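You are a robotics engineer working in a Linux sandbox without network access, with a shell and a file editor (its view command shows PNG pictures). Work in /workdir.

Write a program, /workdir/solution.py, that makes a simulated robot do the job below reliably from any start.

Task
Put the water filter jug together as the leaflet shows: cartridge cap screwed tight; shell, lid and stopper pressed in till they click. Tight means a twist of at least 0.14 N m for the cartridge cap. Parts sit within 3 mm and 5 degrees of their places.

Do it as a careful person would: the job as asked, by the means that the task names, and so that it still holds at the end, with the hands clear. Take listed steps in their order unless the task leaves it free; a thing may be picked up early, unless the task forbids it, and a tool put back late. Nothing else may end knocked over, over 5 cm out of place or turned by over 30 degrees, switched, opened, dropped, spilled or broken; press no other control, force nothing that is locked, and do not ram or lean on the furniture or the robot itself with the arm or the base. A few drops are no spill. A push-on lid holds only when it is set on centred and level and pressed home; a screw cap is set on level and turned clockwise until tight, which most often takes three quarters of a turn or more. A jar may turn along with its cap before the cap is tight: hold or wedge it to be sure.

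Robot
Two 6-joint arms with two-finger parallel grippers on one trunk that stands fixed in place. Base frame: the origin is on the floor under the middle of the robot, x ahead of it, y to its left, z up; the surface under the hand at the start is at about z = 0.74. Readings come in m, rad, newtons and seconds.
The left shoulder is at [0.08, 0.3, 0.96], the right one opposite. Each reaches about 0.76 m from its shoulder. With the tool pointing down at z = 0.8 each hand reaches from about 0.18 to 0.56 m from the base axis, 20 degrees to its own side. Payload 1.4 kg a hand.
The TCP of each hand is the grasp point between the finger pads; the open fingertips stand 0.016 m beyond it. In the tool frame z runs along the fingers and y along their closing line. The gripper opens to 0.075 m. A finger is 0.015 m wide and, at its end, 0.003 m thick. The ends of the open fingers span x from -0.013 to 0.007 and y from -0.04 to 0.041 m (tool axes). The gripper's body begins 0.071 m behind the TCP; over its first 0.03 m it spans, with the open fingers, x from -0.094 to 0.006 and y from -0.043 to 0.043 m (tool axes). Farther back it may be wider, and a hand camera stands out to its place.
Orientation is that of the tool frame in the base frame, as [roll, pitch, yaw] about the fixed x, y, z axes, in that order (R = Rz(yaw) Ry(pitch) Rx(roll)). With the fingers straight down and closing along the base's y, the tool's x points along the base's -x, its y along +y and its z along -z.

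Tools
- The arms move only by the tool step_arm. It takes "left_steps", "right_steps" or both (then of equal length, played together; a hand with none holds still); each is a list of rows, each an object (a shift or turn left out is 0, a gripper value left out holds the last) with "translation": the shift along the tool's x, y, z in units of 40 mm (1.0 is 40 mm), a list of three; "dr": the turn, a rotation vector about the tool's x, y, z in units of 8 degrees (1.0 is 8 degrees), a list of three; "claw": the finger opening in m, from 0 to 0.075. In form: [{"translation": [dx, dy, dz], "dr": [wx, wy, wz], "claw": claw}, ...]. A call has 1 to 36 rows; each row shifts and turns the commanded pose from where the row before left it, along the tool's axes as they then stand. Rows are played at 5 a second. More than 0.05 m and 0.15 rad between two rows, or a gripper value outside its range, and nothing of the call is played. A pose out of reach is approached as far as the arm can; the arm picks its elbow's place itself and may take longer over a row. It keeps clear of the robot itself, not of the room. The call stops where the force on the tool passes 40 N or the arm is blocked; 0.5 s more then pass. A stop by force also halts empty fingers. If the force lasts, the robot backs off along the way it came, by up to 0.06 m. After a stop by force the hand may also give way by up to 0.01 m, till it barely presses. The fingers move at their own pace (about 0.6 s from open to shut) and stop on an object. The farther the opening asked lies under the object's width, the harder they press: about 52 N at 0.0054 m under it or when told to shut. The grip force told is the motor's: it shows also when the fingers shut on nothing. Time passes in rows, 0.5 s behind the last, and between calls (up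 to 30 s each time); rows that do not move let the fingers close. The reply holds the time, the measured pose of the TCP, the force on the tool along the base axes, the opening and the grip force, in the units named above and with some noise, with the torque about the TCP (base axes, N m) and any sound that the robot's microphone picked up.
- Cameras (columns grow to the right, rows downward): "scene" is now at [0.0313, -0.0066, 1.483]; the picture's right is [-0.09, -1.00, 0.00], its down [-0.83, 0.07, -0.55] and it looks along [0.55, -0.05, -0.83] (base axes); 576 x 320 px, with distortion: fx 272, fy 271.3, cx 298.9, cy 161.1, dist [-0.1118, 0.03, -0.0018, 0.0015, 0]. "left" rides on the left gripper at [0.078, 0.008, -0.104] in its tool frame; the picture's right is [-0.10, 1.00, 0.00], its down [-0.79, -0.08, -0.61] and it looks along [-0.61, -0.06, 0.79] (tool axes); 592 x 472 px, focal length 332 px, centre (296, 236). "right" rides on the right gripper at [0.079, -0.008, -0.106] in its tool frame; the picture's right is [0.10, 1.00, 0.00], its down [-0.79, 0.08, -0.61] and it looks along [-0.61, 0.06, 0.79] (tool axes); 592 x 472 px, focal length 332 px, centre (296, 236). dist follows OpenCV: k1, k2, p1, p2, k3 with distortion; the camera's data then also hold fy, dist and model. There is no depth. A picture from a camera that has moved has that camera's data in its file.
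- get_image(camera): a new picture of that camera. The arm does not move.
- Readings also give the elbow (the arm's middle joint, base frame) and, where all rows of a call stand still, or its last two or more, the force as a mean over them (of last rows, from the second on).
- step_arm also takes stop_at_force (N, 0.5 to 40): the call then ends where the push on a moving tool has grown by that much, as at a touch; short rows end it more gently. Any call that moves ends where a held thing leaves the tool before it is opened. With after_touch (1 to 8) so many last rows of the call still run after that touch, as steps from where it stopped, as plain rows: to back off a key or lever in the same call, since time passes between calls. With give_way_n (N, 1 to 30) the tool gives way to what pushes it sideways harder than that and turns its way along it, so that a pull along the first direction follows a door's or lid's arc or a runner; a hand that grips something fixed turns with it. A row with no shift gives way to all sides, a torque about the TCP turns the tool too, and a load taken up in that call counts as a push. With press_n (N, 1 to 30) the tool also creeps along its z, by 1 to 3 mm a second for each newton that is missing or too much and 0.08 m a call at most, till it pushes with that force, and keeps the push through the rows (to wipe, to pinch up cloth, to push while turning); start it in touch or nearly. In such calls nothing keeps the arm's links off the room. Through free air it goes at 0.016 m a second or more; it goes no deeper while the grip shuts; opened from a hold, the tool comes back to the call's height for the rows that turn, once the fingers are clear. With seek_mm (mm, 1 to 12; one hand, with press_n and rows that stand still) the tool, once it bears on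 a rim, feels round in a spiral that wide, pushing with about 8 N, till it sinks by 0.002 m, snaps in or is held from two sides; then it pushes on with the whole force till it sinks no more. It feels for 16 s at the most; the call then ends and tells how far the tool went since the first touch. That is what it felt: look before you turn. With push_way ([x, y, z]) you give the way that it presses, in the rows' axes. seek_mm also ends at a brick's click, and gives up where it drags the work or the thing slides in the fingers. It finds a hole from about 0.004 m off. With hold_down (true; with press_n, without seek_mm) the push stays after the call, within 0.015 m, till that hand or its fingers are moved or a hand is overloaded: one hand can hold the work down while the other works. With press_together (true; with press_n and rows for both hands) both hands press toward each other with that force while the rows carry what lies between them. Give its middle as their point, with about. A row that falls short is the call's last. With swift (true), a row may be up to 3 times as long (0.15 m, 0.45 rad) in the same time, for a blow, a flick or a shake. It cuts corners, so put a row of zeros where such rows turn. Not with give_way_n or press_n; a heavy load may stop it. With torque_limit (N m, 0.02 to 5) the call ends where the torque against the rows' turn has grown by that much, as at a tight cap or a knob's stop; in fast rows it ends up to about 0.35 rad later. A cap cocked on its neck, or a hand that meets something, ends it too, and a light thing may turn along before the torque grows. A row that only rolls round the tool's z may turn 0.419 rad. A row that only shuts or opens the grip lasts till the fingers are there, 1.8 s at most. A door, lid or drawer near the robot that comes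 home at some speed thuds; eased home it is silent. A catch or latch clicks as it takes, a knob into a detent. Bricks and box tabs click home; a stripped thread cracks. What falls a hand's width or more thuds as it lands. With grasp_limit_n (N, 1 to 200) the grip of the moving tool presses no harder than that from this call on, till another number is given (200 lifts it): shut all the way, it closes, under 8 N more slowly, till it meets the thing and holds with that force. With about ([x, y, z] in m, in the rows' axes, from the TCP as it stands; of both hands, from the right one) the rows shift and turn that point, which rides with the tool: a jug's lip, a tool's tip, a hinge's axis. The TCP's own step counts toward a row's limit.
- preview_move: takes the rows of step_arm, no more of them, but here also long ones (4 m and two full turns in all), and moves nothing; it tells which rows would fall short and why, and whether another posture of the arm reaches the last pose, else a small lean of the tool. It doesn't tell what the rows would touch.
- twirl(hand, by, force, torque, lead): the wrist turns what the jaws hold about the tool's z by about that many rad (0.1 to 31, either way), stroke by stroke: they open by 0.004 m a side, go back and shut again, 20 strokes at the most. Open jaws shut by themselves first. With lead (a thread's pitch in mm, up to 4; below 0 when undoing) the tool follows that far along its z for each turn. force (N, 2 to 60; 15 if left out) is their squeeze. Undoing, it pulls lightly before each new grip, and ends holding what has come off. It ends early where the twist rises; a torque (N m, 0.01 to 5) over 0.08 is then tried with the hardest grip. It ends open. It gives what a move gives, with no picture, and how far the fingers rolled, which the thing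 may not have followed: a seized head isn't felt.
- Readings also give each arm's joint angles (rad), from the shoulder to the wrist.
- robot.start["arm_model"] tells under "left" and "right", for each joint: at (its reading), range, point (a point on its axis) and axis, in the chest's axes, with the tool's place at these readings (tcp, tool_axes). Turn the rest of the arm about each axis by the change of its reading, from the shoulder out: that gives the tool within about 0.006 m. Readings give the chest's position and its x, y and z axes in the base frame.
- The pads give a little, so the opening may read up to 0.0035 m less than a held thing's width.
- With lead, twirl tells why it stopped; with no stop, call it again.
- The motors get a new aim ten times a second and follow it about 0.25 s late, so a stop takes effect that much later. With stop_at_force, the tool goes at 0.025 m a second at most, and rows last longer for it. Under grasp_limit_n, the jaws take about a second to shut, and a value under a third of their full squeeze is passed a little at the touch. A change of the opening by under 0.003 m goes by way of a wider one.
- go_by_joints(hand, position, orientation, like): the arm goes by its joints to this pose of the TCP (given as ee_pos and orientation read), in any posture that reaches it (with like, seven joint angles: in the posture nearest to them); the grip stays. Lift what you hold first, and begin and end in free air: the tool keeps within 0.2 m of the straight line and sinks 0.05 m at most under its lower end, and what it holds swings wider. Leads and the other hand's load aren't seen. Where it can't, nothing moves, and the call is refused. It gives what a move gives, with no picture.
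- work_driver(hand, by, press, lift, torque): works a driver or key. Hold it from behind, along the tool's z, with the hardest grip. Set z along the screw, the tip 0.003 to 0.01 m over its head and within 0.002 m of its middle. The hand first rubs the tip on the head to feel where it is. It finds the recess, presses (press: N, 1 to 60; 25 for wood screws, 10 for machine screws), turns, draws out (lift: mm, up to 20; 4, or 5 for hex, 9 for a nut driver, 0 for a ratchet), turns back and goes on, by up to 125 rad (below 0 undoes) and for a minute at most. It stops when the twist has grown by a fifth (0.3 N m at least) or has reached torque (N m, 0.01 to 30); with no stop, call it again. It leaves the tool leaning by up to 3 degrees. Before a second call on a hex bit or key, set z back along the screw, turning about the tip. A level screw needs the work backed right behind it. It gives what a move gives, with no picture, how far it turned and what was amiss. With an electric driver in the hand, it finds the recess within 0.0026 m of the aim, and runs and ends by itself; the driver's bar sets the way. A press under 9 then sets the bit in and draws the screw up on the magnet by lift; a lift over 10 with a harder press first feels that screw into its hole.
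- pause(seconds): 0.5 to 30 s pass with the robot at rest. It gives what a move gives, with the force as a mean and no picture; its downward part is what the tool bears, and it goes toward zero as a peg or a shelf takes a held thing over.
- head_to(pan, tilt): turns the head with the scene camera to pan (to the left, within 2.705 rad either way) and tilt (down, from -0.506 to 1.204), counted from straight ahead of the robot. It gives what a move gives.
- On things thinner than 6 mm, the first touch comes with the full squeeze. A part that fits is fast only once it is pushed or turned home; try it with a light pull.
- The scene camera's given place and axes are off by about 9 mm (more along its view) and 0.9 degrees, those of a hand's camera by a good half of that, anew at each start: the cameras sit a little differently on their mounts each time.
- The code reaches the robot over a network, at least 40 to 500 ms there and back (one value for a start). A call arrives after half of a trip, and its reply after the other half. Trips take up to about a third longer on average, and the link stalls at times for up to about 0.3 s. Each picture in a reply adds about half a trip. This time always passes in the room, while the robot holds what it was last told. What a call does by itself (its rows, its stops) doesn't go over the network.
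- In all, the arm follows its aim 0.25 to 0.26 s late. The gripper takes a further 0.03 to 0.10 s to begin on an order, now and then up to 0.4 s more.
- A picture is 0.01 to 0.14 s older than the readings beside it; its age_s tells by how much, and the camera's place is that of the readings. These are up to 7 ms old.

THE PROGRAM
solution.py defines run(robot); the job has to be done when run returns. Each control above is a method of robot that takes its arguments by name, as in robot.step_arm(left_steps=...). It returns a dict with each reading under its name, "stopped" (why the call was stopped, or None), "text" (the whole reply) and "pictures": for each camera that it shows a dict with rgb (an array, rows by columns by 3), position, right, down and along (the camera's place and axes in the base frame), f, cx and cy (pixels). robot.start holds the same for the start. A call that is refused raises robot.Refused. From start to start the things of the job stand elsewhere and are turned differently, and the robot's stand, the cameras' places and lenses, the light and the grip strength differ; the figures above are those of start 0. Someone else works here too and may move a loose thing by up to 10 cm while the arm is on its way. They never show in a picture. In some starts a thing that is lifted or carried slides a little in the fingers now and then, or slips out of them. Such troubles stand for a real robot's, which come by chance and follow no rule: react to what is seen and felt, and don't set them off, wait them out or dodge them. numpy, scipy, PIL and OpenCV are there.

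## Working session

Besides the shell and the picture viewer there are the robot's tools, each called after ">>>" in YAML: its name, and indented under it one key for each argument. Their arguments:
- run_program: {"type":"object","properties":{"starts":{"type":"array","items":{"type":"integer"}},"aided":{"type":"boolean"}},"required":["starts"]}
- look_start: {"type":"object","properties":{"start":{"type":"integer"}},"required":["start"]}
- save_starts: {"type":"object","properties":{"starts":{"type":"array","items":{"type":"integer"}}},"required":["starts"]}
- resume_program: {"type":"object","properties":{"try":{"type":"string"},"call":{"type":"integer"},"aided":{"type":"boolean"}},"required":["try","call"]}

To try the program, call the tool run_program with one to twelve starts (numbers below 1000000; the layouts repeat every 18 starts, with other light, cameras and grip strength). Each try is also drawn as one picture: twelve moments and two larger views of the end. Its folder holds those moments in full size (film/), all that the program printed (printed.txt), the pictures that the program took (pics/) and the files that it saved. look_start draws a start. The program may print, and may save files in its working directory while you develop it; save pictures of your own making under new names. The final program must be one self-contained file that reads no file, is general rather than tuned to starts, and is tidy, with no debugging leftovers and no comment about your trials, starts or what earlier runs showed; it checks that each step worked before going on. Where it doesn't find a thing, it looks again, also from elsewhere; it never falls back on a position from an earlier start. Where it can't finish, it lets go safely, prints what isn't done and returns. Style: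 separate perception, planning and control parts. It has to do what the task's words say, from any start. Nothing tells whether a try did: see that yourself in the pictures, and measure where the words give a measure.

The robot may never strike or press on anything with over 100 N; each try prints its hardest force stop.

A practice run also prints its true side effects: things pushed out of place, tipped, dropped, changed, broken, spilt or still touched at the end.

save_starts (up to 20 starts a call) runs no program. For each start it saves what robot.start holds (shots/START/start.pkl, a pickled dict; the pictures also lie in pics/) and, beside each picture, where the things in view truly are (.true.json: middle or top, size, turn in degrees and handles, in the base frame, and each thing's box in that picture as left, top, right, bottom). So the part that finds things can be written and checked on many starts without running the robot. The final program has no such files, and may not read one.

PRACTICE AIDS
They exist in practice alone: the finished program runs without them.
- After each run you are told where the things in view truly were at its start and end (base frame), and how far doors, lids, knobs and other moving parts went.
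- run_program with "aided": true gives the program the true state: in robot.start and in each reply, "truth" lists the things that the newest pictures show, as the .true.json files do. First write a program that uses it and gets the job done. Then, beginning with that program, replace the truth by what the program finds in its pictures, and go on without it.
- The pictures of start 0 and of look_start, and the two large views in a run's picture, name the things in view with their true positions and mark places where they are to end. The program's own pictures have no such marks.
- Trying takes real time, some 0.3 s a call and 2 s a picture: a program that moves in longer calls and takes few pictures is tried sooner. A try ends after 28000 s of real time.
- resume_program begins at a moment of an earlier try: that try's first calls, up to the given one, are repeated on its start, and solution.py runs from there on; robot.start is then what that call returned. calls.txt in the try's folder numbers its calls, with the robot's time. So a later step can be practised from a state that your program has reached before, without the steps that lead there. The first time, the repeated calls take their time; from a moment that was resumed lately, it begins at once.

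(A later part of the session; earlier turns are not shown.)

>>> run_program:
  starts: [100,101,102,103,104,105,106,107,108,109,110,111]
  aided: true

```text
start 100: the program ran to its end; ended at 920 s after 587 calls; force stops 0; side effects: none; picture: runs/020_start100/film.png
truly, at the start (base frame, m): filter tank middle [0.548, 0.097, 0.785], turned 95.0 degrees; carbon block middle [0.448, -0.199, 0.787], turned 93.0 degrees; filter screen middle [0.525, -0.066, 0.75], turned -131.0 degrees; cartridge shell middle [0.318, -0.161, 0.793], turned -166.0 degrees; cartridge cap middle [0.534, -0.264, 0.753], turned 134.0 degrees; tank lid middle [0.316, 0.35, 0.768], turned 87.0 degrees; filler stopper middle [0.441, 0.409, 0.754], turned 62.0 degrees; filter jug middle [0.392, 0.015, 0.841], turned -90.0 degrees; filter board middle [0.392, 0.04, 0.748], turned -90.0 degrees; red napkin middle [0.653, 0.512, 0.775], its own corners [[0.611, 0.501, 0.753], [0.702, 0.447, 0.746], [0.78, 0.513, 0.763], [0.607, 0.618, 0.745]], 40% lying open; linen basket middle [0.727, 0.523, 0.772], turned 0.0 degrees; filter leaflet middle [0.761, 0.072, 0.873], turned -81.0 degrees
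truly, at the end (base frame, m): filter tank middle [0.395, 0.039, 0.912], turned 73.0 degrees; cartridge shell middle [0.395, 0.039, 0.88], turned -154.0 degrees; tank lid middle [0.395, 0.039, 0.954], turned 110.0 degrees; filler stopper middle [0.395, 0.039, 0.973], turned -9.0 degrees
calls 587 sim 920 wall 2211 cpu 62

start 101: the program ran to its end; ended at 857 s after 606 calls; force stops 0; side effects: none; picture: runs/020_start101/film.png
truly, at the start (base frame, m): filter tank middle [0.561, 0.188, 0.776], turned 91.0 degrees; carbon block middle [0.392, -0.401, 0.761], turned -3.0 degrees; filter screen middle [0.425, -0.245, 0.766], turned -166.0 degrees; cartridge shell middle [0.548, -0.196, 0.777], turned -62.0 degrees; cartridge cap middle [0.259, -0.089, 0.762], turned 96.0 degrees; tank lid middle [0.306, 0.312, 0.766], turned 103.0 degrees; filler stopper middle [0.487, 0.3, 0.77], turned 73.0 degrees; filter jug middle [0.392, -0.035, 0.841], turned -90.0 degrees; red napkin middle [0.653, 0.462, 0.775], its own corners [[0.611, 0.451, 0.753], [0.702, 0.397, 0.746], [0.78, 0.463, 0.763], [0.607, 0.568, 0.745]], 40% lying open; filter board middle [0.392, -0.01, 0.748], turned -90.0 degrees; blue tea towel middle [0.707, 0.494, 0.759], its own corners [[0.594, 0.541, 0.747], [0.7, 0.498, 0.745], [0.86, 0.429, 0.746], [0.702, 0.374, 0.745]], 23% lying open; linen basket middle [0.727, 0.473, 0.772], turned 0.0 degrees; green dish cloth middle [0.789, 0.477, 0.772], its own corners [[0.716, 0.391, 0.755], [0.86, 0.402, 0.745], [0.81, 0.47, 0.803], [0.697, 0.542, 0.805]], 32% lying open
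truly, at the end (base frame, m): filter tank middle [0.392, -0.012, 0.912], turned 53.0 degrees; cartridge shell middle [0.392, -0.012, 0.88], turned -39.0 degrees; tank lid middle [0.392, -0.012, 0.954], turned -35.0 degrees; filler stopper middle [0.392, -0.012, 0.973], turned 33.0 degrees
calls 606 sim 857 wall 2236 cpu 77

start 102: the program ran to its end; ended at 1034 s after 693 calls; force stops 0; side effects: none; picture: runs/020_start102/film.png
truly, at the start (base frame, m): filter tank middle [0.522, 0.145, 0.792], turned -90.0 degrees; carbon block middle [0.593, -0.317, 0.787], turned -113.0 degrees; filter screen middle [0.351, -0.08, 0.75], turned -127.0 degrees; cartridge shell middle [0.411, -0.223, 0.793], turned -4.0 degrees; cartridge cap middle [0.503, -0.315, 0.769], turned -135.0 degrees; tank lid middle [0.42, 0.332, 0.765], turned -64.0 degrees; filler stopper middle [0.627, 0.291, 0.754], turned 37.0 degrees; filter jug middle [0.492, -0.035, 0.841], turned -90.0 degrees; filter board middle [0.492, -0.01, 0.748], turned -90.0 degrees; red napkin middle [0.753, 0.462, 0.775], its own corners [[0.711, 0.451, 0.753], [0.802, 0.397, 0.746], [0.88, 0.463, 0.763], [0.707, 0.568, 0.745]], 40% lying open
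truly, at the end (base frame, m): filter tank middle [0.477, -0.022, 0.912], turned -95.0 degrees; cartridge shell middle [0.477, -0.022, 0.88], turned -5.0 degrees; tank lid middle [0.477, -0.022, 0.954], turned -147.0 degrees; filler stopper middle [0.477, -0.022, 0.973], turned 27.0 degrees
calls 693 sim 1034 wall 2656 cpu 87

start 103: the program ran to its end; ended at 1201 s after 823 calls; force stops 0; side effects: none; picture: runs/020_start103/film.png
truly, at the start (base frame, m): filter tank middle [0.547, 0.182, 0.785], turned 180.0 degrees; carbon block middle [0.558, -0.184, 0.771], turned -50.0 degrees; filter screen middle [0.253, -0.326, 0.75], turned 86.0 degrees; cartridge shell middle [0.295, -0.421, 0.777], turned 127.0 degrees; cartridge cap middle [0.478, -0.33, 0.769], turned 73.0 degrees; tank lid middle [0.277, 0.262, 0.764], turned 92.0 degrees; filler stopper middle [0.256, 0.053, 0.754], turned -134.0 degrees; filter jug middle [0.392, -0.085, 0.841], turned -90.0 degrees; filter board middle [0.392, -0.06, 0.748], turned -90.0 degrees; red napkin middle [0.653, 0.412, 0.775], its own corners [[0.611, 0.401, 0.753], [0.702, 0.347, 0.746], [0.78, 0.413, 0.763], [0.607, 0.518, 0.745]], 40% lying open; blue tea towel middle [0.707, 0.444, 0.759], its own corners [[0.594, 0.491, 0.747], [0.7, 0.448, 0.745], [0.86, 0.379, 0.746], [0.702, 0.324, 0.745]], 23% lying open; linen basket middle [0.727, 0.423, 0.772], turned 0.0 degrees; green dish cloth middle [0.789, 0.427, 0.772], its own corners [[0.716, 0.341, 0.755], [0.86, 0.352, 0.745], [0.81, 0.42, 0.803], [0.697, 0.492, 0.805]], 32% lying open; filter leaflet middle [0.751, 0.038, 0.873], turned -93.0 degrees
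truly, at the end (base frame, m): filter tank middle [0.397, -0.057, 0.912], turned 154.0 degrees; cartridge shell middle [0.397, -0.057, 0.88], turned -143.0 degrees; tank lid middle [0.397, -0.057, 0.954], turned 66.0 degrees; filler stopper middle [0.397, -0.057, 0.973], turned -57.0 degrees
calls 823 sim 1201 wall 2885 cpu 99

start 104: the program ran to its end; ended at 1273 s after 688 calls; force stops 0; side effects: none; picture: runs/020_start104/film.png
truly, at the start (base frame, m): filter tank middle [0.476, 0.259, 0.787], turned 86.0 degrees; carbon block middle [0.414, -0.266, 0.771], turned -148.0 degrees; filter screen middle [0.214, -0.12, 0.758], turned -99.0 degrees; cartridge shell middle [0.531, -0.092, 0.77], turned 89.0 degrees; cartridge cap middle [0.463, -0.182, 0.765], turned -164.0 degrees; tank lid middle [0.235, 0.405, 0.764], turned -171.0 degrees; filler stopper middle [0.342, 0.294, 0.77], turned 176.0 degrees; filter jug middle [0.342, 0.065, 0.841], turned -90.0 degrees; filter board middle [0.342, 0.09, 0.748], turned -90.0 degrees; filter leaflet middle [0.674, 0.203, 0.873], turned -91.0 degrees; red napkin middle [0.603, 0.562, 0.775], its own corners [[0.561, 0.551, 0.753], [0.652, 0.497, 0.746], [0.73, 0.563, 0.763], [0.557, 0.668, 0.745]], 40% lying open; blue tea towel middle [0.657, 0.594, 0.759], its own corners [[0.544, 0.641, 0.747], [0.65, 0.598, 0.745], [0.81, 0.529, 0.746], [0.652, 0.474, 0.745]], 23% lying open; linen basket middle [0.677, 0.573, 0.772], turned 0.0 degrees
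truly, at the end (base frame, m): filter tank middle [0.347, 0.085, 0.912], turned 58.0 degrees; tank lid middle [0.347, 0.085, 0.954], turned -107.0 degrees; filler stopper middle [0.347, 0.085, 0.973], turned -163.0 degrees
calls 688 sim 1273 wall 2918 cpu 94

start 105: the program ran to its end; ended at 994 s after 658 calls; force stops 0; side effects: none; picture: runs/020_start105/film.png
truly, at the start (base frame, m): filter tank middle [0.3, 0.201, 0.792], turned 82.0 degrees; carbon block middle [0.566, -0.241, 0.761], turned 90.0 degrees; filter screen middle [0.535, -0.091, 0.75], turned -167.0 degrees; cartridge shell middle [0.546, 0.017, 0.777], turned 101.0 degrees; cartridge cap middle [0.323, -0.287, 0.769], turned -112.0 degrees; tank lid middle [0.325, 0.379, 0.766], turned 43.0 degrees; filler stopper middle [0.546, 0.194, 0.754], turned 102.0 degrees; filter jug middle [0.392, 0.015, 0.841], turned -90.0 degrees; filter board middle [0.392, 0.04, 0.748], turned -90.0 degrees; red napkin middle [0.653, 0.512, 0.775], its own corners [[0.611, 0.501, 0.753], [0.702, 0.447, 0.746], [0.78, 0.513, 0.763], [0.607, 0.618, 0.745]], 40% lying open; filter leaflet middle [0.721, 0.056, 0.873], turned -94.0 degrees; blue tea towel middle [0.707, 0.544, 0.759], its own corners [[0.594, 0.591, 0.747], [0.7, 0.548, 0.745], [0.86, 0.479, 0.746], [0.702, 0.424, 0.745]], 23% lying open; linen basket middle [0.727, 0.523, 0.772], turned 0.0 degrees
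truly, at the end (base frame, m): filter tank middle [0.395, 0.039, 0.912], turned 102.0 degrees; cartridge shell middle [0.395, 0.039, 0.88], turned 104.0 degrees; tank lid middle [0.395, 0.039, 0.954], turned -62.0 degrees; filler stopper middle [0.395, 0.039, 0.973], turned 72.0 degrees
calls 658 sim 994 wall 2413 cpu 89

start 106: the program ran to its end; ended at 943 s after 602 calls; force stops 0; side effects: none; picture: runs/020_start106/film.png
truly, at the start (base frame, m): filter tank middle [0.472, 0.295, 0.792], turned -90.0 degrees; carbon block middle [0.362, -0.056, 0.787], turned -40.0 degrees; filter screen middle [0.395, -0.221, 0.75], turned -168.0 degrees; cartridge shell middle [0.599, 0.19, 0.777], turned 125.0 degrees; cartridge cap middle [0.552, -0.2, 0.762], turned 110.0 degrees; tank lid middle [0.406, 0.453, 0.77], turned -107.0 degrees; filler stopper middle [0.577, 0.422, 0.754], turned 148.0 degrees; filter jug middle [0.442, 0.115, 0.841], turned -90.0 degrees; red napkin middle [0.703, 0.612, 0.775], its own corners [[0.661, 0.601, 0.753], [0.752, 0.547, 0.746], [0.83, 0.613, 0.763], [0.657, 0.718, 0.745]], 40% lying open
truly, at the end (base frame, m): filter tank middle [0.449, 0.137, 0.912], turned -114.0 degrees; cartridge shell middle [0.449, 0.137, 0.88], turned 127.0 degrees; tank lid middle [0.449, 0.137, 0.954], turned -148.0 degrees; filler stopper middle [0.449, 0.137, 0.973], turned 118.0 degrees
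calls 602 sim 943 wall 2312 cpu 82

start 107: the program ran to its end; ended at 1122 s after 684 calls; force stops 0; side effects: none; picture: runs/020_start107/film.png
truly, at the start (base frame, m): filter tank middle [0.472, 0.195, 0.792], turned -90.0 degrees; carbon block middle [0.619, -0.163, 0.761], turned 93.0 degrees; filter screen middle [0.311, -0.067, 0.75], turned -59.0 degrees; cartridge shell middle [0.34, -0.212, 0.793], turned -4.0 degrees; cartridge cap middle [0.492, -0.262, 0.769], turned 36.0 degrees; tank lid middle [0.46, 0.399, 0.764], turned 27.0 degrees; filler stopper middle [0.581, 0.35, 0.754], turned 3.0 degrees; filter jug middle [0.442, 0.015, 0.841], turned -90.0 degrees; filter board middle [0.442, 0.04, 0.748], turned -90.0 degrees; red napkin middle [0.703, 0.512, 0.775], its own corners [[0.661, 0.501, 0.753], [0.752, 0.447, 0.746], [0.83, 0.513, 0.763], [0.657, 0.618, 0.745]], 40% lying open; pitted date middle [0.589, 0.87, 0.759], turned 6.0 degrees
truly, at the end (base frame, m): filter tank middle [0.445, 0.041, 0.912], turned -95.0 degrees; cartridge shell middle [0.445, 0.041, 0.88], turned 12.0 degrees; tank lid middle [0.445, 0.041, 0.954], turned -29.0 degrees; filler stopper middle [0.445, 0.041, 0.973], turned -26.0 degrees
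calls 684 sim 1122 wall 2797 cpu 104

start 108: the program ran to its end; ended at 898 s after 660 calls; force stops 0; side effects: none; picture: runs/020_start108/film.png
truly, at the start (base frame, m): filter tank middle [0.462, 0.239, 0.792], turned 175.0 degrees; carbon block middle [0.373, -0.276, 0.771], turned 171.0 degrees; filter screen middle [0.58, -0.069, 0.75], turned 124.0 degrees; cartridge shell middle [0.598, 0.028, 0.777], turned 41.0 degrees; cartridge cap middle [0.363, -0.081, 0.769], turned 75.0 degrees; tank lid middle [0.499, 0.416, 0.77], turned -107.0 degrees; filler stopper middle [0.297, 0.349, 0.754], turned -112.0 degrees; filter jug middle [0.442, 0.065, 0.841], turned -90.0 degrees; filter board middle [0.442, 0.09, 0.748], turned -90.0 degrees; red napkin middle [0.703, 0.562, 0.775], its own corners [[0.661, 0.551, 0.753], [0.752, 0.497, 0.746], [0.83, 0.563, 0.763], [0.657, 0.668, 0.745]], 40% lying open
truly, at the end (base frame, m): filter tank middle [0.445, 0.088, 0.912], turned 164.0 degrees; cartridge shell middle [0.445, 0.088, 0.88], turned 116.0 degrees; tank lid middle [0.445, 0.088, 0.954], turned -147.0 degrees; filler stopper middle [0.445, 0.088, 0.973], turned -81.0 degrees
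calls 660 sim 898 wall 2257 cpu 78

start 109: the program ran to its end; ended at 965 s after 648 calls; force stops 0; side effects: none; picture: runs/020_start109/film.png
truly, at the start (base frame, m): filter tank middle [0.422, 0.295, 0.792], turned -90.0 degrees; carbon block middle [0.283, 0.127, 0.787], turned -161.0 degrees; filter screen middle [0.511, 0.039, 0.761], turned 57.0 degrees; cartridge shell middle [0.301, -0.102, 0.793], turned 171.0 degrees; cartridge cap middle [0.562, -0.043, 0.753], turned 13.0 degrees; tank lid middle [0.348, 0.402, 0.77], turned -90.0 degrees; filler stopper middle [0.553, 0.314, 0.754], turned -38.0 degrees; filter jug middle [0.392, 0.115, 0.841], turned -90.0 degrees; filter board middle [0.392, 0.14, 0.748], turned -90.0 degrees; filter leaflet middle [0.753, 0.147, 0.873], turned -91.0 degrees; red napkin middle [0.653, 0.612, 0.775], its own corners [[0.611, 0.601, 0.753], [0.702, 0.547, 0.746], [0.78, 0.613, 0.763], [0.607, 0.718, 0.745]], 40% lying open
truly, at the end (base frame, m): filter tank middle [0.395, 0.142, 0.912], turned -115.0 degrees; cartridge shell middle [0.395, 0.142, 0.88], turned -159.0 degrees; tank lid middle [0.395, 0.142, 0.954], turned -159.0 degrees; filler stopper middle [0.395, 0.142, 0.973], turned -72.0 degrees
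calls 648 sim 965 wall 2355 cpu 103

start 110: the program ran to its end; ended at 933 s after 577 calls; force stops 0; side effects: none; picture: runs/020_start110/film.png
truly, at the start (base frame, m): filter tank middle [0.472, 0.295, 0.792], turned -90.0 degrees; carbon block middle [0.301, 0.077, 0.771], turned -87.0 degrees; filter screen middle [0.536, -0.062, 0.766], turned 33.0 degrees; cartridge shell middle [0.382, -0.253, 0.77], turned 11.0 degrees; cartridge cap middle [0.572, 0.113, 0.762], turned 47.0 degrees; tank lid middle [0.397, 0.476, 0.769], turned 69.0 degrees; filler stopper middle [0.537, 0.498, 0.754], turned 131.0 degrees; filter jug middle [0.442, 0.115, 0.841], turned -90.0 degrees; filter board middle [0.442, 0.14, 0.748], turned -90.0 degrees; filter leaflet middle [0.816, 0.155, 0.873], turned -93.0 degrees
truly, at the end (base frame, m): filter tank middle [0.441, 0.139, 0.912], turned -113.0 degrees; cartridge shell middle [0.441, 0.139, 0.88], turned -149.0 degrees; tank lid middle [0.441, 0.139, 0.954], turned -3.0 degrees; filler stopper middle [0.441, 0.139, 0.973], turned 61.0 degrees
calls 577 sim 933 wall 2372 cpu 80

start 111: the program ran to its end; ended at 919 s after 643 calls; force stops 0; side effects: none; picture: runs/020_start111/film.png
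truly, at the start (base frame, m): filter tank middle [0.422, 0.145, 0.792], turned -90.0 degrees; carbon block middle [0.401, -0.169, 0.787], turned 15.0 degrees; filter screen middle [0.378, -0.362, 0.757], turned -70.0 degrees; cartridge shell middle [0.542, -0.237, 0.777], turned 36.0 degrees; cartridge cap middle [0.525, -0.15, 0.762], turned 92.0 degrees; tank lid middle [0.32, 0.324, 0.766], turned -58.0 degrees; filler stopper middle [0.464, 0.337, 0.761], turned 121.0 degrees; filter jug middle [0.392, -0.035, 0.841], turned -90.0 degrees; filter board middle [0.392, -0.01, 0.748], turned -90.0 degrees; red napkin middle [0.653, 0.462, 0.775], its own corners [[0.611, 0.451, 0.753], [0.702, 0.397, 0.746], [0.78, 0.463, 0.763], [0.607, 0.568, 0.745]], 40% lying open; blue tea towel middle [0.707, 0.494, 0.759], its own corners [[0.594, 0.541, 0.747], [0.7, 0.498, 0.745], [0.86, 0.429, 0.746], [0.702, 0.374, 0.745]], 23% lying open; linen basket middle [0.727, 0.473, 0.772], turned 0.0 degrees; green dish cloth middle [0.789, 0.477, 0.772], its own corners [[0.716, 0.391, 0.755], [0.86, 0.402, 0.745], [0.81, 0.47, 0.803], [0.697, 0.542, 0.805]], 32% lying open; filter leaflet middle [0.749, 0.024, 0.873], turned -89.0 degrees
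truly, at the end (base frame, m): filter tank middle [0.394, -0.011, 0.912], turned -80.0 degrees; cartridge shell middle [0.394, -0.01, 0.88], turned 37.0 degrees; tank lid middle [0.394, -0.011, 0.954], turned 172.0 degrees; filler stopper middle [0.394, -0.011, 0.973], turned 1.0 degrees
Not certain: the cartridge cap sits in its place, but no click was heard.
calls 643 sim 919 wall 2343 cpu 72
```

```bash
cd /workdir; cat rep.py; python rep.py 020
```

```text
"""rep.py RUN: one report per start from the dev log"""
import sys,re,glob
for d in sorted(glob.glob(f'/workdir/runs/{sys.argv[1]}*')):
    ev=[];first=last=None;d0=d1=None;j0=None;tank=[]
    for l in open(d+'/log.txt'):
        n=l[1:].split()[0] if l[0]=='[' else ''
        if 'TROUBLE' in l: ev.append(f"{n}:{l.split('TROUBLE in ')[1].strip()[:70]}")
        elif 'TEXT' in l: ev.append(l.split('TEXT ')[1].replace('heard: ','').strip()[:30])
        elif 'Error' in l: ev.append(l.strip()[:100])
        elif '] clasp' in l and ' lid ' in l: ev.append(f'centre{tank}')
        elif 'TRUTH' in l:
            j=re.search(r'jug \[(.*?)\] (\S+)',l);j=[float(x) for x in j.group(1).split()+[j.group(2)]];j0=j0 or j
            y={k:int(v) for k,v in re.findall(r'(\w+) \[[^]]*\] y(-?\d+)',l)};p={k:[float(x) for x in v.split()] for k,v in re.findall(r'(\w+) \[([^]]*)\] y',l)}
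            if 'tank' in p: tank=p['tank'][:2]
            if 'cap' in y and 'shell' in y and p['cap'][2]<38:
                d1=(y['cap']-y['shell'])%360;d0=d1 if d0 is None else d0
    print(d.split('start')[1],'jug',[round(a-b) for a,b in zip(j,j0)] if j0 else '','tank',tank,'cap',None if d0 is None else (d0-d1)%360+360,'|','; '.join(ev))
100 jug [2, 1, -2] tank [1.1, -1.5] cap 539 | snap; snap; snap
101 jug [0, -1, -2] tank [0.1, -0.5] cap 540 | snap; pop; snap; snap; centre[-1.9, -0.5]; snap
102 jug [-15, -12, -11] tank [0.3, -0.0] cap 539 | snap; 143:insert : the arm was stopped (stopped in row 8 (right hand): the held ; 196:insert : the arm was stopped (stopped in row 8 (right hand): the held ; 211:take : the carbon block is not where it was; snap; centre[-0.3, -0.1]; snap
103 jug [5, 3, -3] tank [-0.3, 0.5] cap 540 | snap; 231:take : the arm was stopped (stopped in row 6 (right hand): the held th; pop; snap; 578:insert : the jug is not where it was; snap; centre[0.7, 1.5]; centre[-1.3, -0.5]; centre[-0.3, 0.5]; 753:insert : the jug is not where it was; snap
104 jug [5, -5, 4] tank [-0.3, 0.6] cap 540 | snap; snap; centre[2.7, -1.4]; centre[-0.3, -1.4]; snap; centre[-0.3, -1.4]; pop; snap
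105 jug [2, 0, 0] tank [1.0, -0.5] cap 540 | snap; snap; centre[2.0, -2.5]; centre[0.0, 0.5]; centre[1.0, 0.5]; snap; centre[2.0, -0.5]
106 jug [6, -3, -5] tank [0.9, 0.6] cap 540 | snap; snap; centre[-0.1, 0.6]; centre[0.9, 1.6]; snap
107 jug [3, 3, -7] tank [0.0, -1.3] cap 539 | snap; 177:take : the arm was stopped (stopped in row 6 (right hand): the held th; snap; centre[0.0, 0.7]; snap
108 jug [3, -1, 0] tank [0.0, -0.5] cap 540 | snap; snap; centre[2.0, -0.5]; snap
109 jug [3, 3, -4] tank [0.3, -0.4] cap 539 | snap; pop; snap; snap; centre[2.9, 0.6]; centre[-0.7, 1.6]; snap
110 jug [0, 0, -2] tank [-0.9, -0.5] cap 540 | snap; snap; centre[-1.9, 1.5]; snap
111 jug [2, 1, -1] tank [-0.4, -1.5] cap 539 | snap; pop; snap; centre[-2.4, -2.5]; centre[0.6, -0.5]; snap
```

```bash
cd /workdir; awk '/\] screw/{f=1} /fit lid/{f=0} f' runs/020_start111/log.txt | cut -c1-260 | head -90
```

```text
[258 t356] screw
[258 t356] clasp right cartridge cap c[ 0.6  0.  15.1] ax[-19.6  -0. ] tilt160.0  
[260 t360]     take_fix 0.84 tank c[390.4 -18.4 910.2] ax[1.5 1.8] tilt2.3 moved [-6.  -3.1 -1.8]
[260 t360]   FIX [392.7 -15.6 874.1] [ 1.4 -1.8] 
[260 t360]   TRUTH jug [392.   -9.5] -90.0 | tank [-1.  -1.5  0. ] y-79 t0 | cartridge shell [ -1.   -1.5 -33.5] y67 t0 | carbon block [  0.   -2.5 -30. ] y-34 t0 | screen [-1.  -2.5 32.5] y47 t0 | cartridge cap [-1.  -1.5 34.7] y114 t0
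[264 t365]     take_fix 0.77 tank c[390.9 -15.  910.9] ax[1.4 1.8] tilt2.3 moved [-1.2  1.4  0.8]
[264 t365]   FIX [391.4 -14.2 875. ] [ 1.3 -1.8] 
[264 t365]   TRUTH jug [392.   -9.5] -90.0 | tank [-1.  -1.5  0. ] y-79 t0 | cartridge shell [ -1.   -1.5 -33.5] y67 t0 | carbon block [  0.   -2.5 -30. ] y-34 t0 | screen [-1.  -2.5 32.5] y47 t0 | cartridge cap [-1.  -1.5 34.7] y114 t0
[280 t385]   twist 19:7 19:13 19:12 19:11
[283 t389] clasp right cartridge cap c[ 0.6  0.  15.1] ax[-19.6  -0. ] tilt160.0  
[286 t395]     take_fix 0.77 tank c[391.3 -16.3 910.7] ax[1.3 1.8] tilt2.2 moved [ 0.4 -1.4 -0.1]
[286 t395]   FIX [391.8 -15.6 874.8] [ 1.3 -1.8] 
[286 t395]   TRUTH jug [392.   -9.5] -90.0 | tank [-1.  -2.5  0. ] y-79 t0 | cartridge shell [ -1.   -2.5 -33.5] y67 t0 | carbon block [  0.   -3.5 -30. ] y-34 t0 | screen [-1.  -2.5 32.5] y47 t0 | cartridge cap [-1.  -2.5 34.7] y39 t0
[299 t412]   twist 19:5 19:11 19:15 19:6
[302 t416] clasp right cartridge cap c[ 0.6  0.  15.1] ax[-19.6  -0. ] tilt160.0  
[305 t423]     take_fix 0.76 tank c[392.  -16.8 910.1] ax[1.4 1.8] tilt2.3 moved [ 0.7 -0.3 -0.6]
[305 t423]   FIX [392.6 -15.9 874.2] [ 1.3 -1.8] 
[305 t423]   TRUTH jug [393.   -9.5] -90.0 | tank [-1.  -2.5  0. ] y-79 t0 | cartridge shell [ -1.   -2.5 -33.5] y67 t0 | carbon block [ -1.   -3.5 -30. ] y-34 t0 | screen [-2.  -3.5 32.5] y47 t0 | cartridge cap [-1.  -2.5 33.7] y-35 t0
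[316 t438]   twist 19:10 18:9 19:10 19:15
[319 t442] clasp right cartridge cap c[ 0.6  0.  15.1] ax[-19.6  -0. ] tilt160.0  
[321 t447]     take_fix 0.77 tank c[392.  -17.4 910.6] ax[1.4 1.8] tilt2.3 moved [-0.  -0.6  0.5]
[321 t447]   FIX [392.6 -16.6 874.7] [ 1.3 -1.8] 
[321 t447]   TRUTH jug [393.   -9.5] -90.0 | tank [-2.  -3.5  0. ] y-79 t0 | cartridge shell [ -2.   -3.5 -33.5] y67 t0 | carbon block [ -1.   -4.5 -30. ] y-34 t0 | screen [-1.  -3.5 32.5] y47 t0 | cartridge cap [-2.  -3.5 32.7] y-109 t0
[331 t461] TEXT heard: pop
[333 t464]   twist 19:10 19:10 19:6 19:11
[336 t468] clasp right cartridge cap c[ 0.6  0.  15.1] ax[-19.6  -0. ] tilt160.0  
[338 t473]     take_fix 0.77 tank c[392.1 -17.1 910.2] ax[1.4 1.8] tilt2.3 moved [ 0.2  0.3 -0.4]
[338 t473]   FIX [392.8 -16.2 874.3] [ 1.3 -1.8] 
[338 t473]   TRUTH jug [393.   -9.5] -90.0 | tank [-1.  -3.5  0. ] y-80 t0 | cartridge shell [ -2.   -3.5 -33.5] y66 t0 | carbon block [ -1.   -4.5 -30. ] y-34 t0 | screen [-1.  -4.5 32.5] y47 t0 | cartridge cap [-2.  -3.5 32.7] y176 t0
[352 t491]   twist 19:9 19:10 19:7 19:9
[355 t495] clasp right cartridge cap c[ 0.6  0.  15.1] ax[-19.6  -0. ] tilt160.0  
[357 t500]     take_fix 0.76 tank c[392.8 -17.5 910.4] ax[1.4 1.8] tilt2.3 moved [ 0.6 -0.3  0.2]
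[357 t500]   FIX [393.4 -16.6 874.5] [ 1.3 -1.8] 
[357 t500]   TRUTH jug [394.   -9.5] -90.0 | tank [-2.  -3.5  0. ] y-80 t0 | cartridge shell [ -1.   -3.5 -33.5] y65 t0 | carbon block [  0.   -4.5 -30. ] y-35 t0 | screen [ 0.  -4.5 32.5] y46 t0 | cartridge cap [-1.  -3.5 31.7] y100 t0
[370 t517]   twist 19:9 19:10 19:4 19:5
[373 t521] clasp right cartridge cap c[ 0.6  0.  15.1] ax[-19.6  -0. ] tilt160.0  
[375 t526]     take_fix 0.77 tank c[392.3 -17.  910.5] ax[1.4 1.8] tilt2.3 moved [-0.5  0.4  0.1]
[375 t526]   FIX [392.9 -16.2 874.6] [ 1.3 -1.8] 
[375 t526]   TRUTH jug [394.   -9.5] -90.0 | tank [-2.  -3.5  0. ] y-80 t0 | cartridge shell [ -1.   -3.5 -33.5] y65 t0 | carbon block [ -1.   -3.5 -30. ] y-35 t0 | screen [-1.  -4.5 32.5] y46 t0 | cartridge cap [-1.  -3.5 30.7] y24 t0
[386 t541]   twist 19:11 19:16 19:8 18:26
[389 t544] clasp right cartridge cap c[ 0.6  0.  15.1] ax[-19.6  -0. ] tilt160.0  
[391 t550]     take_fix 0.76 tank c[392.7 -17.6 910.4] ax[1.4 1.8] tilt2.3 moved [ 0.4 -0.5 -0. ]
[391 t550]   FIX [393.4 -16.7 874.5] [ 1.3 -1.8] 
[391 t550]   TRUTH jug [394.4  -9.5] -91.0 | tank [-2.4 -3.5  0. ] y-80 t0 | cartridge shell [ -2.4  -3.5 -33.5] y63 t0 | carbon block [ -2.4  -4.5 -30. ] y-37 t0 | screen [-1.4 -4.5 32.5] y44 t0 | cartridge cap [-2.4 -3.5 30.7] y-50 t0
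[399 t562] STOPPED stopped in row 4 (right hand): the torque grew by the amount asked; the commanded pose is now the measured one
[399 t562]   twist 18:21 10:STOP
[402 t566] clasp right cartridge cap c[ 0.6  0.  15.1] ax[-19.6  -0. ] tilt160.0  
[407 t571]     take_fix 0.75 tank c[394.5 -14.6 910.5] ax[1.3 1.8] tilt2.3 moved [1.7 2.9 0.1]
[407 t571]   FIX [395.1 -13.9 874.8] [ 1.3 -1.8] 
[407 t571]   TRUTH jug [394.4  -9.5] -91.0 | tank [ 0.6 -1.5  0. ] y-80 t0 | cartridge shell [ -0.4  -0.5 -33.5] y55 t0 | carbon block [ -0.4  -1.5 -30. ] y-44 t0 | screen [ 0.6 -1.5 32.5] y37 t0 | cartridge cap [-0.4 -0.5 30.7] y-76 t0
[415 t583]   twist 18:24
[419 t589] check_seat right cartridge cap 0.0020
[420 t589]     take_fix 0.83 tank c[391.4 -18.7 910.5] ax[1.2 1.8] tilt2.2 moved [-5.  -3.4 -1.5]
[420 t589]   FIX [393.1 -16.3 874.7] [ 0.5 -2.1] 
[420 t589]   TRUTH jug [394.4  -9.5] -91.0 | tank [-2.4 -3.5  0. ] y-80 t0 | cartridge shell [ -3.4  -3.5 -32.5] y37 t0 | carbon block [ -2.4  -3.5 -29. ] y-63 t0 | screen [-2.4 -4.5 33.5] y18 t0 | cartridge cap [-3.4 -3.5 31.7] y-94 t0
[420 t589]     seat 0.74 cartridge cap c[391.6 -18.4 920.1] ax[1.2 1.8] tilt2.2 moved [0. 0. 0.]
[420 t589]   SEAT cartridge cap 0.74 h 32.3 tilt 0.3
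[420 t589] press cartridge cap 
[422 t592]     take_fix 0.89 tank c[392.1 -16.9 910.2] ax[1.1 1.3] tilt1.7 moved [-4.3 -1.5 -1.8]
[422 t592]   FIX [393.8 -14.8 874.3] [-0.3 -1.7] 
[422 t592]   TRUTH jug [394.4  -9.5] -91.0 | tank [-2.4 -3.5  0. ] y-80 t0 | cartridge shell [ -3.4  -3.5 -32.5] y37 t0 | carbon block [ -2.4  -3.5 -29. ] y-63 t0 | screen [-2.4 -4.5 33.5] y18 t0 | cartridge cap [-3.4 -3.5 31.7] y-94 t0
[426 t596]     take_fix 0.82 tank c[393.1 -15.7 910.1] ax[1.  1.3] tilt1.6 moved [ 0.1  0.2 -0.1]
[426 t596]   FIX [393.9 -14.6 874.2] [-0.3 -1.6] 
[426 t596]   TRUTH jug [394.4  -9.5] -91.0 | tank [-2.4 -3.5  0. ] y-80 t0 | cartridge shell [ -3.4  -3.5 -32.5] y37 t0 | carbon block [ -2.4  -3.5 -29. ] y-63 t0 | screen [-2.4 -4.5 33.5] y18 t0 | cartridge cap [-3.4 -3.5 31.7] y-94 t0
[437 t606]   lower False miss [ -0.    0.3 -13.1] -> [-0.8 -1.6 -1.8]
[450 t619]   bear_down steps 12 due 1
[451 t621] check_seat right cartridge cap 0.0030
[452 t621]     take_fix 0.89 tank c[392.8 -17.  909.4] ax[1.1 1.2] tilt1.7 moved [-3.7 -1.6 -2.6]
[452 t621]   FIX [394.6 -15.  873.5] [-0.2 -1.7] 
[452 t621]   TRUTH jug [394.4  -9.5] -91.0 | tank [-2.4 -3.5  0. ] y-80 t0 | cartridge shell [ -2.4  -2.5 -33.5] y37 t0 | carbon block [ -2.4  -2.5 -30. ] y-63 t0 | screen [-1.4 -2.5 32.5] y18 t0 | cartridge cap [-2.4 -2.5 30.7] y-95 t0
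[452 t621]     seat 0.64 cartridge cap c[392.9 -16.8 918.7] ax[1.1 1.2] tilt1.7 moved [0. 0. 0.]
[452 t621]   SEAT cartridge cap 0.64 h 32.0 tilt 0.9
[452 t621] press cartridge cap 
[454 t623]     take_fix 0.89 tank c[393.5 -18.2 909.8] ax[1.1 1.2] tilt1.7 moved [-3.  -2.8 -2.2]
[454 t623]   FIX [395.4 -16.1 873.9] [-0.2 -1.7] 
[454 t623]   TRUTH jug [394.4  -9.5] -91.0 | tank [-2.4 -3.5  0. ] y-80 t0 | cartridge shell [ -2.4  -2.5 -33.5] y37 t0 | carbon block [ -2.4  -2.5 -30. ] y-63 t0 | screen [-1.4 -2.5 32.5] y18 t0 | cartridge cap [-2.4 -2.5 30.7] y-95 t0
[459 t629]     take_fix 0.82 tank c[393.8 -16.4 910.1] ax[1.1 1.2] tilt1.6 moved [-0.6  0.8  0.3]
[459 t629]   FIX [394.8 -15.3 874.2] [-0.2 -1.6] 
[459 t629]   TRUTH jug [394.4  -9.5] -91.0 | tank [-2.4 -3.5  0. ] y-80 t0 | cartridge shell [ -2.4  -2.5 -33.5] y37 t0 | carbon block [ -2.4  -2.5 -30. ] y-63 t0 | screen [-1.4 -2.5 32.5] y18 t0 | cartridge cap [-2.4 -2.5 30.7] y-95 t0
[468 t637]   lower False miss [ -1.7  -0.  -15.1] -> [-0.5 -0.2 -1.9]
[485 t653]   bear_down steps 16 due 1
[486 t656] check_seat right cartridge cap 0.0030
[487 t656]     take_fix 0.89 tank c[393.  -17.2 910.1] ax[1.1 1.4] tilt1.7 moved [-3.5 -1.9 -1.9]
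[487 t656]   FIX [394.8 -15.  874.2] [-0.3 -1.7] 
[487 t656]   TRUTH jug [394.4  -9.5] -91.0 | tank [-2.4 -2.5  0. ] y-80 t0 | cartridge shell [ -2.4  -2.5 -33.5] y37 t0 | carbon block [ -1.4  -2.5 -30. ] y-63 t0 | screen [-1.4 -2.5 32.5] y18 t0 | cartridge cap [-2.4 -2.5 30.7] y-95 t0
[487 t656]     seat 0.65 cartridge cap c[393.2 -17.  919.4] ax[1.1 1.4] tilt1.7 moved [0. 0. 0.]
[487 t656]   SEAT cartridge cap 0.65 h 31.9 tilt 1.0
```

```bash
cd /workdir; cat lg mv_; cat dev/log.py
```

```text
#!/bin/bash
# lg RUN FROM TO [pattern]: log lines between two call numbers
awk -v a=$2 -v b=$3 '{n=substr($1,2)+0} n>=a&&n<=b' runs/$1/log.txt | grep -E "${4:-.}" | sed -E 's/ +/ /g; s/\[ /[/g; s/\. /  /g; s/ +/ /g; s/(TRUTH jug[^|]*\|[^|]*)\|.*(\|[^|]*)$/\1\2/; s/cartridge //g' | cut -c1-${W:-170}
#!/bin/bash
awk -v a=$2 -v b=$3 '$1>=a&&$1<=b' runs/$1/moves.txt | sed -E 's/ +/ /g; s/\[ /[/g; s/\. /  /g; s/ +/ /g; s/ q \[[^]]*\]//' | cut -c1-${W:-200}
# ---- development logging (not part of the final program)
import time, pickle, traceback, functools, os
np.set_printoptions(precision=1,suppress=True,linewidth=200)
cv2.setNumThreads(1)
LOG=open('log.txt','w');CALLS=open('moves.txt','w');D={'n':0,'t':0,'tiles':[],'depth':0,'fits':[],'job':None,'pic':0,'truth':{}}
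def log(*a):
    print(f"[{D['n']} t{D['t']:.0f}]",*a,file=LOG,flush=True)
def mm(v): return np.round(np.asarray(v)*1000,1)
def show(b): return f"{b.shape.name} c{mm(b.centre)} ax{np.round(b.axis[:2]/DEG,1)} tilt{b.tilt/DEG:.1f}"
_call=Link.call
def call(self,tool,**kw):
    r=_call(self,tool,**kw);D['n']+=1;D['t']=r.get('time',D['t'])
    if tool=='get_image':
        D['pic']=D['n']
        for t in r.get('truth',[]): D['truth'][t['name']]=t
    hand=next((h for h in SIDES if h+'_steps' in kw),None)
    if hand and D['job']:
        a=D['job'].arms[hand];D.setdefault('tz',[]).append(int(round(a.torque[2]*100)))
        print(D['n'],f"t{D['t']:.1f}",hand[0],len(kw[hand+'_steps']),'p',mm(a.pose.p),'lag',mm(a.aim.p-a.pose.p),np.round(rotvec(a.aim.R@a.pose.R.T)/DEG,1),'F',a.force,'T',np.round(a.torque*100).astype(int),f'w{a.opening*1000:.1f}','q',np.round(joints_at(hand,a.pose)/DEG,1),'dq',np.round((joints_at(hand,a.aim)-joints_at(hand,a.pose))*1000).astype(int),file=CALLS,flush=True)
    if r.get('stopped'): log('STOPPED',r['stopped'])
    for line in r['text'].split('\n'):
        if any(w in line.lower() for w in ('click','thud','crack','sound','heard','short')): log('TEXT',line[:300])
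    return r
Link.call=call
def tile(view,bodies,others,label,size=300):
    pts,tan,con=outline(view,bodies,others)
    if len(pts)<3: pts=np.array([bodies[0].foot,bodies[0].top]);tan=np.ones((2,3));con=0*tan
    uv=view.project(pts);off,cl=view.edges(uv,view.normals(pts,tan),con,1.0)
    c=(uv.min(0)+uv.max(0))/2;z=size/((uv.max(0)-uv.min(0)).max()*1.15+30)
    M=np.array([[-z,0,size/2+z*c[0]],[0,-z,size/2+z*c[1]]])
    im=cv2.warpAffine((255*(view.rgb[:,:,::-1]/255)**.8).astype(np.uint8),M,(size,size),flags=cv2.INTER_CUBIC)
    for p,o,k in zip(uv@M[:,:2].T+M[:,2],off,cl):
        cv2.circle(im,tuple(np.rint(p*16).astype(int)),12,(0,200,0) if k>.4 and abs(o)<1 else (0,0,255),-1,cv2.LINE_AA,4)
    cv2.putText(im,label,(2,14),0,.45,(0,0,0),3);cv2.putText(im,label,(2,14),0,.45,(0,255,255),1)
    return im
def keep(view,start,found,others,match,label):
    D['tiles'].append(tile(view,found,others,f"{D['pic']} {label} {match:.2f}"))
    pack=lambda bs:[(b.shape.name,b.foot,b.axis,getattr(b,'handle',None)) for b in bs if b.shape.name!='handle']
    D['fits'].append(dict(pic=D['pic'],label=label,match=match,camera=(view.camera.R,view.camera.p),free=np.packbits(view.free),start=pack(start),found=pack(found),others=pack(others)))
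    log('   ',label,f'{match:.2f}',show(found[0]),'moved',mm(found[0].centre-start[0].centre))
def caller():
    import sys
    return sys._getframe(2).f_code.co_name
_locate,_recognise=locate,recognise
def locate(view,bodies,others=(),*a,**k):
    m,f=_locate(view,bodies,others,*a,**k)
    if not D['depth']: keep(view,bodies,f,others,m,caller())
    return m,f
def recognise(view,scene,guess,*a,**k):
    D['depth']+=1
    try: m,b=_recognise(view,scene,guess,*a,**k)
    finally: D['depth']-=1
    if not D['depth'] and b: keep(view,[guess],[b],scene.bodies([guess.shape]),m,caller())
    return m,b
_lj=locate_jug
def locate_jug(view,jug,others,*a,**k):
    D['depth']+=1
    try: m,t=_lj(view,jug,others,*a,**k)
    finally: D['depth']-=1
    keep(view,jug.pieces(),Jug(t.at(-TANK_OVER_JUG),t.axis,jug.handle).pieces(),others,m,caller());return m,t
_roj=recognise_on_jug
def recognise_on_jug(view,scene,part):
    D['depth']+=1
    try: m,b=_roj(view,scene,part)
    finally: D['depth']-=1
    keep(view,[scene.seated(part)],[b or scene.seated(part)],scene.bodies([part]),m,'on_jug');truth_line();return m,b
def truth_line():
    T=D['truth']
    if 'filter jug' not in T or not D['job'].scene: return
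    j=T['filter jug'];o=np.array(j['centre'])-.0245*heading(j['yaw']*DEG);o[2]=.876
    log('  TRUTH jug',mm(o[:2]),j['yaw'],'|',' | '.join(f"{p.name} {mm(np.array(t['centre'])-o-p.height/2*UP)} y{t['yaw']:.0f} t{t['tilt']}" for p in PARTS for t in [T.get(NAMES[p])] if t and norm(flat(np.array(t['centre'])-o))<.06))
def snapshot(job):
    B=lambda b:b and (b.shape.name,b.foot.tolist(),b.axis.tolist(),b.shape.grips.index(b.grip) if b.grip else 0)
    Q=lambda p:(p.R.tolist(),p.p.tolist());S=job.scene
    if not S: return
    D.setdefault('states',{})[D['n']]=dict(arms={h:(Q(a.aim),B(a.held),Q(a.stated_mount),Q(a.mount)) for h,a in job.arms.items()},board=Q(S.board),eye=S.eye.tolist(),head=job.head_error.tolist(),done=[p.name for p in job.done],heard=job.link.clicks_due,jug=(S.jug.foot.tolist(),S.jug.axis.tolist(),S.jug.handle.tolist()),loose=[B(b) for b in S.loose.values()],inserted=[p.name for p in S.inserted],readings={k:np.asarray(v).tolist() for k,v in job.link.readings.items() if k.startswith(('left_','right_'))},n=D['n'])
def restore(job,st):
    SH={s.name:s for s in (JUG,*PARTS)};B=lambda b:b and Body(SH[b[0]],b[1],b[2],SH[b[0]].grips[b[3] if len(b)>3 else 0])
    for h,(aim,held,sm,m) in st['arms'].items():
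        a=job.arms[h];a.aim,a.held,a.stated_mount,a.mount=Pose(*aim),B(held),Pose(*sm),Pose(*m)
    S=job.scene=Scene(Pose(*st['board']),np.array(st['eye']));job.head_error=np.array(st['head']);job.done=[SH[n] for n in st['done']];job.link.clicks_due=st['heard'] if isinstance(st['heard'],int) else 0;S.jug=Jug(*st['jug']);S.loose={SH[b[0]]:B(b) for b in st['loose']};S.inserted=[SH[n] for n in st['inserted']]
    job.planner=Planner(S);D['n']=st['n']
def traced(cls,name):
    f=getattr(cls,name)
    @functools.wraps(f)
    def g(self,*a,**k):
        log(name,*[x.name if isinstance(x,Shape) else x.hand if isinstance(x,Arm) else show(x) if isinstance(x,Body) else f'{x:.4f}' if isinstance(x,float) else str(x) if isinstance(x,Exception) else '' for x in a])
        if name in ('fetch','insert','press','screw','centre_tank','fit','recover'): snapshot(self)
        try: return f(self,*a,**k)
        except Trouble as e:
            if not hasattr(e,'seen'): e.seen=1;log('TROUBLE in',name,':',e)
            raise
    setattr(cls,name,g)
for n,f in list(vars(Job).items()):
    if callable(f) and not isinstance(f,staticmethod) and n not in ('__init__','other','park','take_fix','check_held','run','overview','travel','let_go','hover','search','stroke','latch','persevere','withdraw'): traced(Job,n)
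_lower=Arm.lower
def lower(self,goal,point,*a,**k):
    m0=self.miss(goal,point);r=_lower(self,goal,point,*a,**k);log('  lower',r,'miss',mm(m0),'->',mm(self.miss(goal,point)));return r
Arm.lower=lower
_twist=Arm.twist
def twist(self,*a,**k):
    p0=self.pose;r=_twist(self,*a,**k);D.setdefault('bits',[]).append(f"{p0.gap(self.pose)[1]/DEG:.0f}:{'STOP' if r else int(round(self.torque[2]*100))}");return r
Arm.twist=twist
_stroke=Job.stroke
def stroke(self,*a,**k):
    D['bits']=[];r=_stroke(self,*a,**k);log('  twist',*D['bits']);return r
Job.stroke=stroke
_bear=Arm.bear_down
def bear_down(self,*a,**k):
    n0=D['n'];_bear(self,*a,**k);log('  bear_down steps',D['n']-n0-1,'due',self.link.clicks_due)
Arm.bear_down=bear_down
_seat,_toff=seat_of,tank_offset
def seat_of(view,tank,part,others):
    m,h,t=_seat(view,tank,part,others);b=Body(part,tank.at(h),tank.axis);keep(view,[b],[b],others,m,'seat');log(f'  SEAT {part.name} {m:.2f} h {h*1000:.1f} tilt {t/DEG:.1f}');return m,h,t
def tank_offset(view,stack,handle):
    D['depth']+=1;m,o=_toff(view,stack,handle);D['depth']-=1;j=Jug(stack[0].at(-TANK_OVER_JUG)-o,stack[0].axis,handle);keep(view,[j],[j],stack,m,'offset');log(f'  OFFSET {m:.2f}',mm(o),'sight',np.round(unit(stack[0].foot-view.camera.p),1));truth_line();return m,o
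_upd,_sj=Survey.update,Survey.jug
def update(self,scene,parts):
    _upd(self,scene,parts);log('  SURVEY',*[f"{p.name.split()[-1]} {mm(scene.loose[p].centre[:2]).astype(int)}" if p in scene.loose else p.name+' --' for p in parts])
def sjug(self,scene):
    m,j=_sj(self,scene);log(f'  JUG {m:.2f}',mm(j.foot[:2]),f'{bearing(j.handle)/DEG:.0f}');return m,j
Survey.update,Survey.jug=update,sjug
_fix=Job.take_fix
def take_fix(self,arm,*a,**k):
    fix=_fix(self,arm,*a,**k)
    txt=''
    if arm.held:
        p=fix.place_of(arm.pose,arm.held);txt=f'held foot {mm(p.foot)} tilt {p.tilt/DEG:.1f} | in hand {mm(arm.held.foot)} lean {lean_of(arm.held)/DEG:.1f} side {arm.held.axis[1]/DEG:.1f}'
    log('  FIX',mm(fix.origin),np.round(rotvec(fix.skew.R)[:2]/DEG,1),txt);truth_line()
    return fix
Job.take_fix=take_fix
def run(robot):
    t0,c0=time.time(),time.process_time()
    if 'STATE' in globals(): robot.start={**STATE['readings'],**robot.start}
    job=D['job']=Job(robot)
    try:
        if 'STATE' in globals(): restore(job,STATE);resumed(job)
        else: job.run()
    except Exception as e:
        log(traceback.format_exc());print('EXC',repr(e)[:200])
    T=D['tiles']
    for i in range(0,len(T),30):
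        ims=T[i:i+30];ims=ims+[ims[0]*0]*(-len(ims)%6)
        cv2.imwrite(f'fits{i//30}.jpg',np.vstack([np.hstack(ims[j:j+6]) for j in range(0,len(ims),6)]))
    pickle.dump(D.get('states'),open('states.pkl','wb'))
    pickle.dump(D['fits'],open('fits.pkl','wb'))
    print(f"calls {D['n']} sim {D['t']:.0f} wall {time.time()-t0:.0f} cpu {time.process_time()-c0:.0f}")
```

```bash
cd /workdir; cat runs/0*/log.txt | grep TEXT | sed -E 's/^\[[^]]*\] //' | sort | uniq -c | sort -rn | head -20; for d in runs/01[6-9]* runs/020*; do if grep -q "heard: pop" $d/log.txt 2>/dev/null; then echo "== $d"; grep -E "TEXT|\] (fit|press|screw|centre_tank)" $d/log.txt | sed -E 's/ t[0-9]+\]//; s/^\[//; s/TEXT heard: /*/; s/cartridge //' | tr '\n' ';' | sed -E 's/.*fit cap/fit cap/' ; echo; fi; done
```

```text
    179 TEXT heard: snap
     18 TEXT heard: pop
== runs/016_start55
fit cap;396 screw;414 *pop;442 *snap;535 fit lid;578 *snap;583 centre_tank 0.0013;693 fit stopper;722 *snap;733 centre_tank 0.0022;
== runs/019_start92
fit cap;323 screw;473 fit lid;510 *snap;515 centre_tank 0.0012;633 fit stopper;664 *snap;672 centre_tank 0.0019;714 *pop;756 press stopper ;769 *snap;
== runs/020_start101
fit cap;314 screw;473 *pop;474 *snap;478 fit lid;516 *snap;521 centre_tank 0.0012;556 fit stopper;588 *snap;595 centre_tank 0.0019;
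== runs/020_start103
fit cap;389 screw;524 *pop;538 *snap;559 fit lid;598 fit lid;646 *snap;651 centre_tank 0.0012;736 fit stopper;771 fit stopper;803 *snap;813 centre_tank 0.0019;
== runs/020_start104
fit cap;333 screw;487 fit lid;533 *snap;538 centre_tank 0.0012;593 fit stopper;622 *snap;631 centre_tank 0.0019;646 *pop;666 press stopper ;677 *snap;
== runs/020_start109
fit cap;324 screw;360 *pop;371 *snap;474 fit lid;536 *snap;541 centre_tank 0.0012;602 fit stopper;628 *snap;637 centre_tank 0.0019;
== runs/020_start111
fit cap;258 screw;331 *pop;420 press cap ;452 press cap ;487 fit lid;527 *snap;532 centre_tank 0.0012;593 fit stopper;624 *snap;632 centre_tank 0.0019;
```

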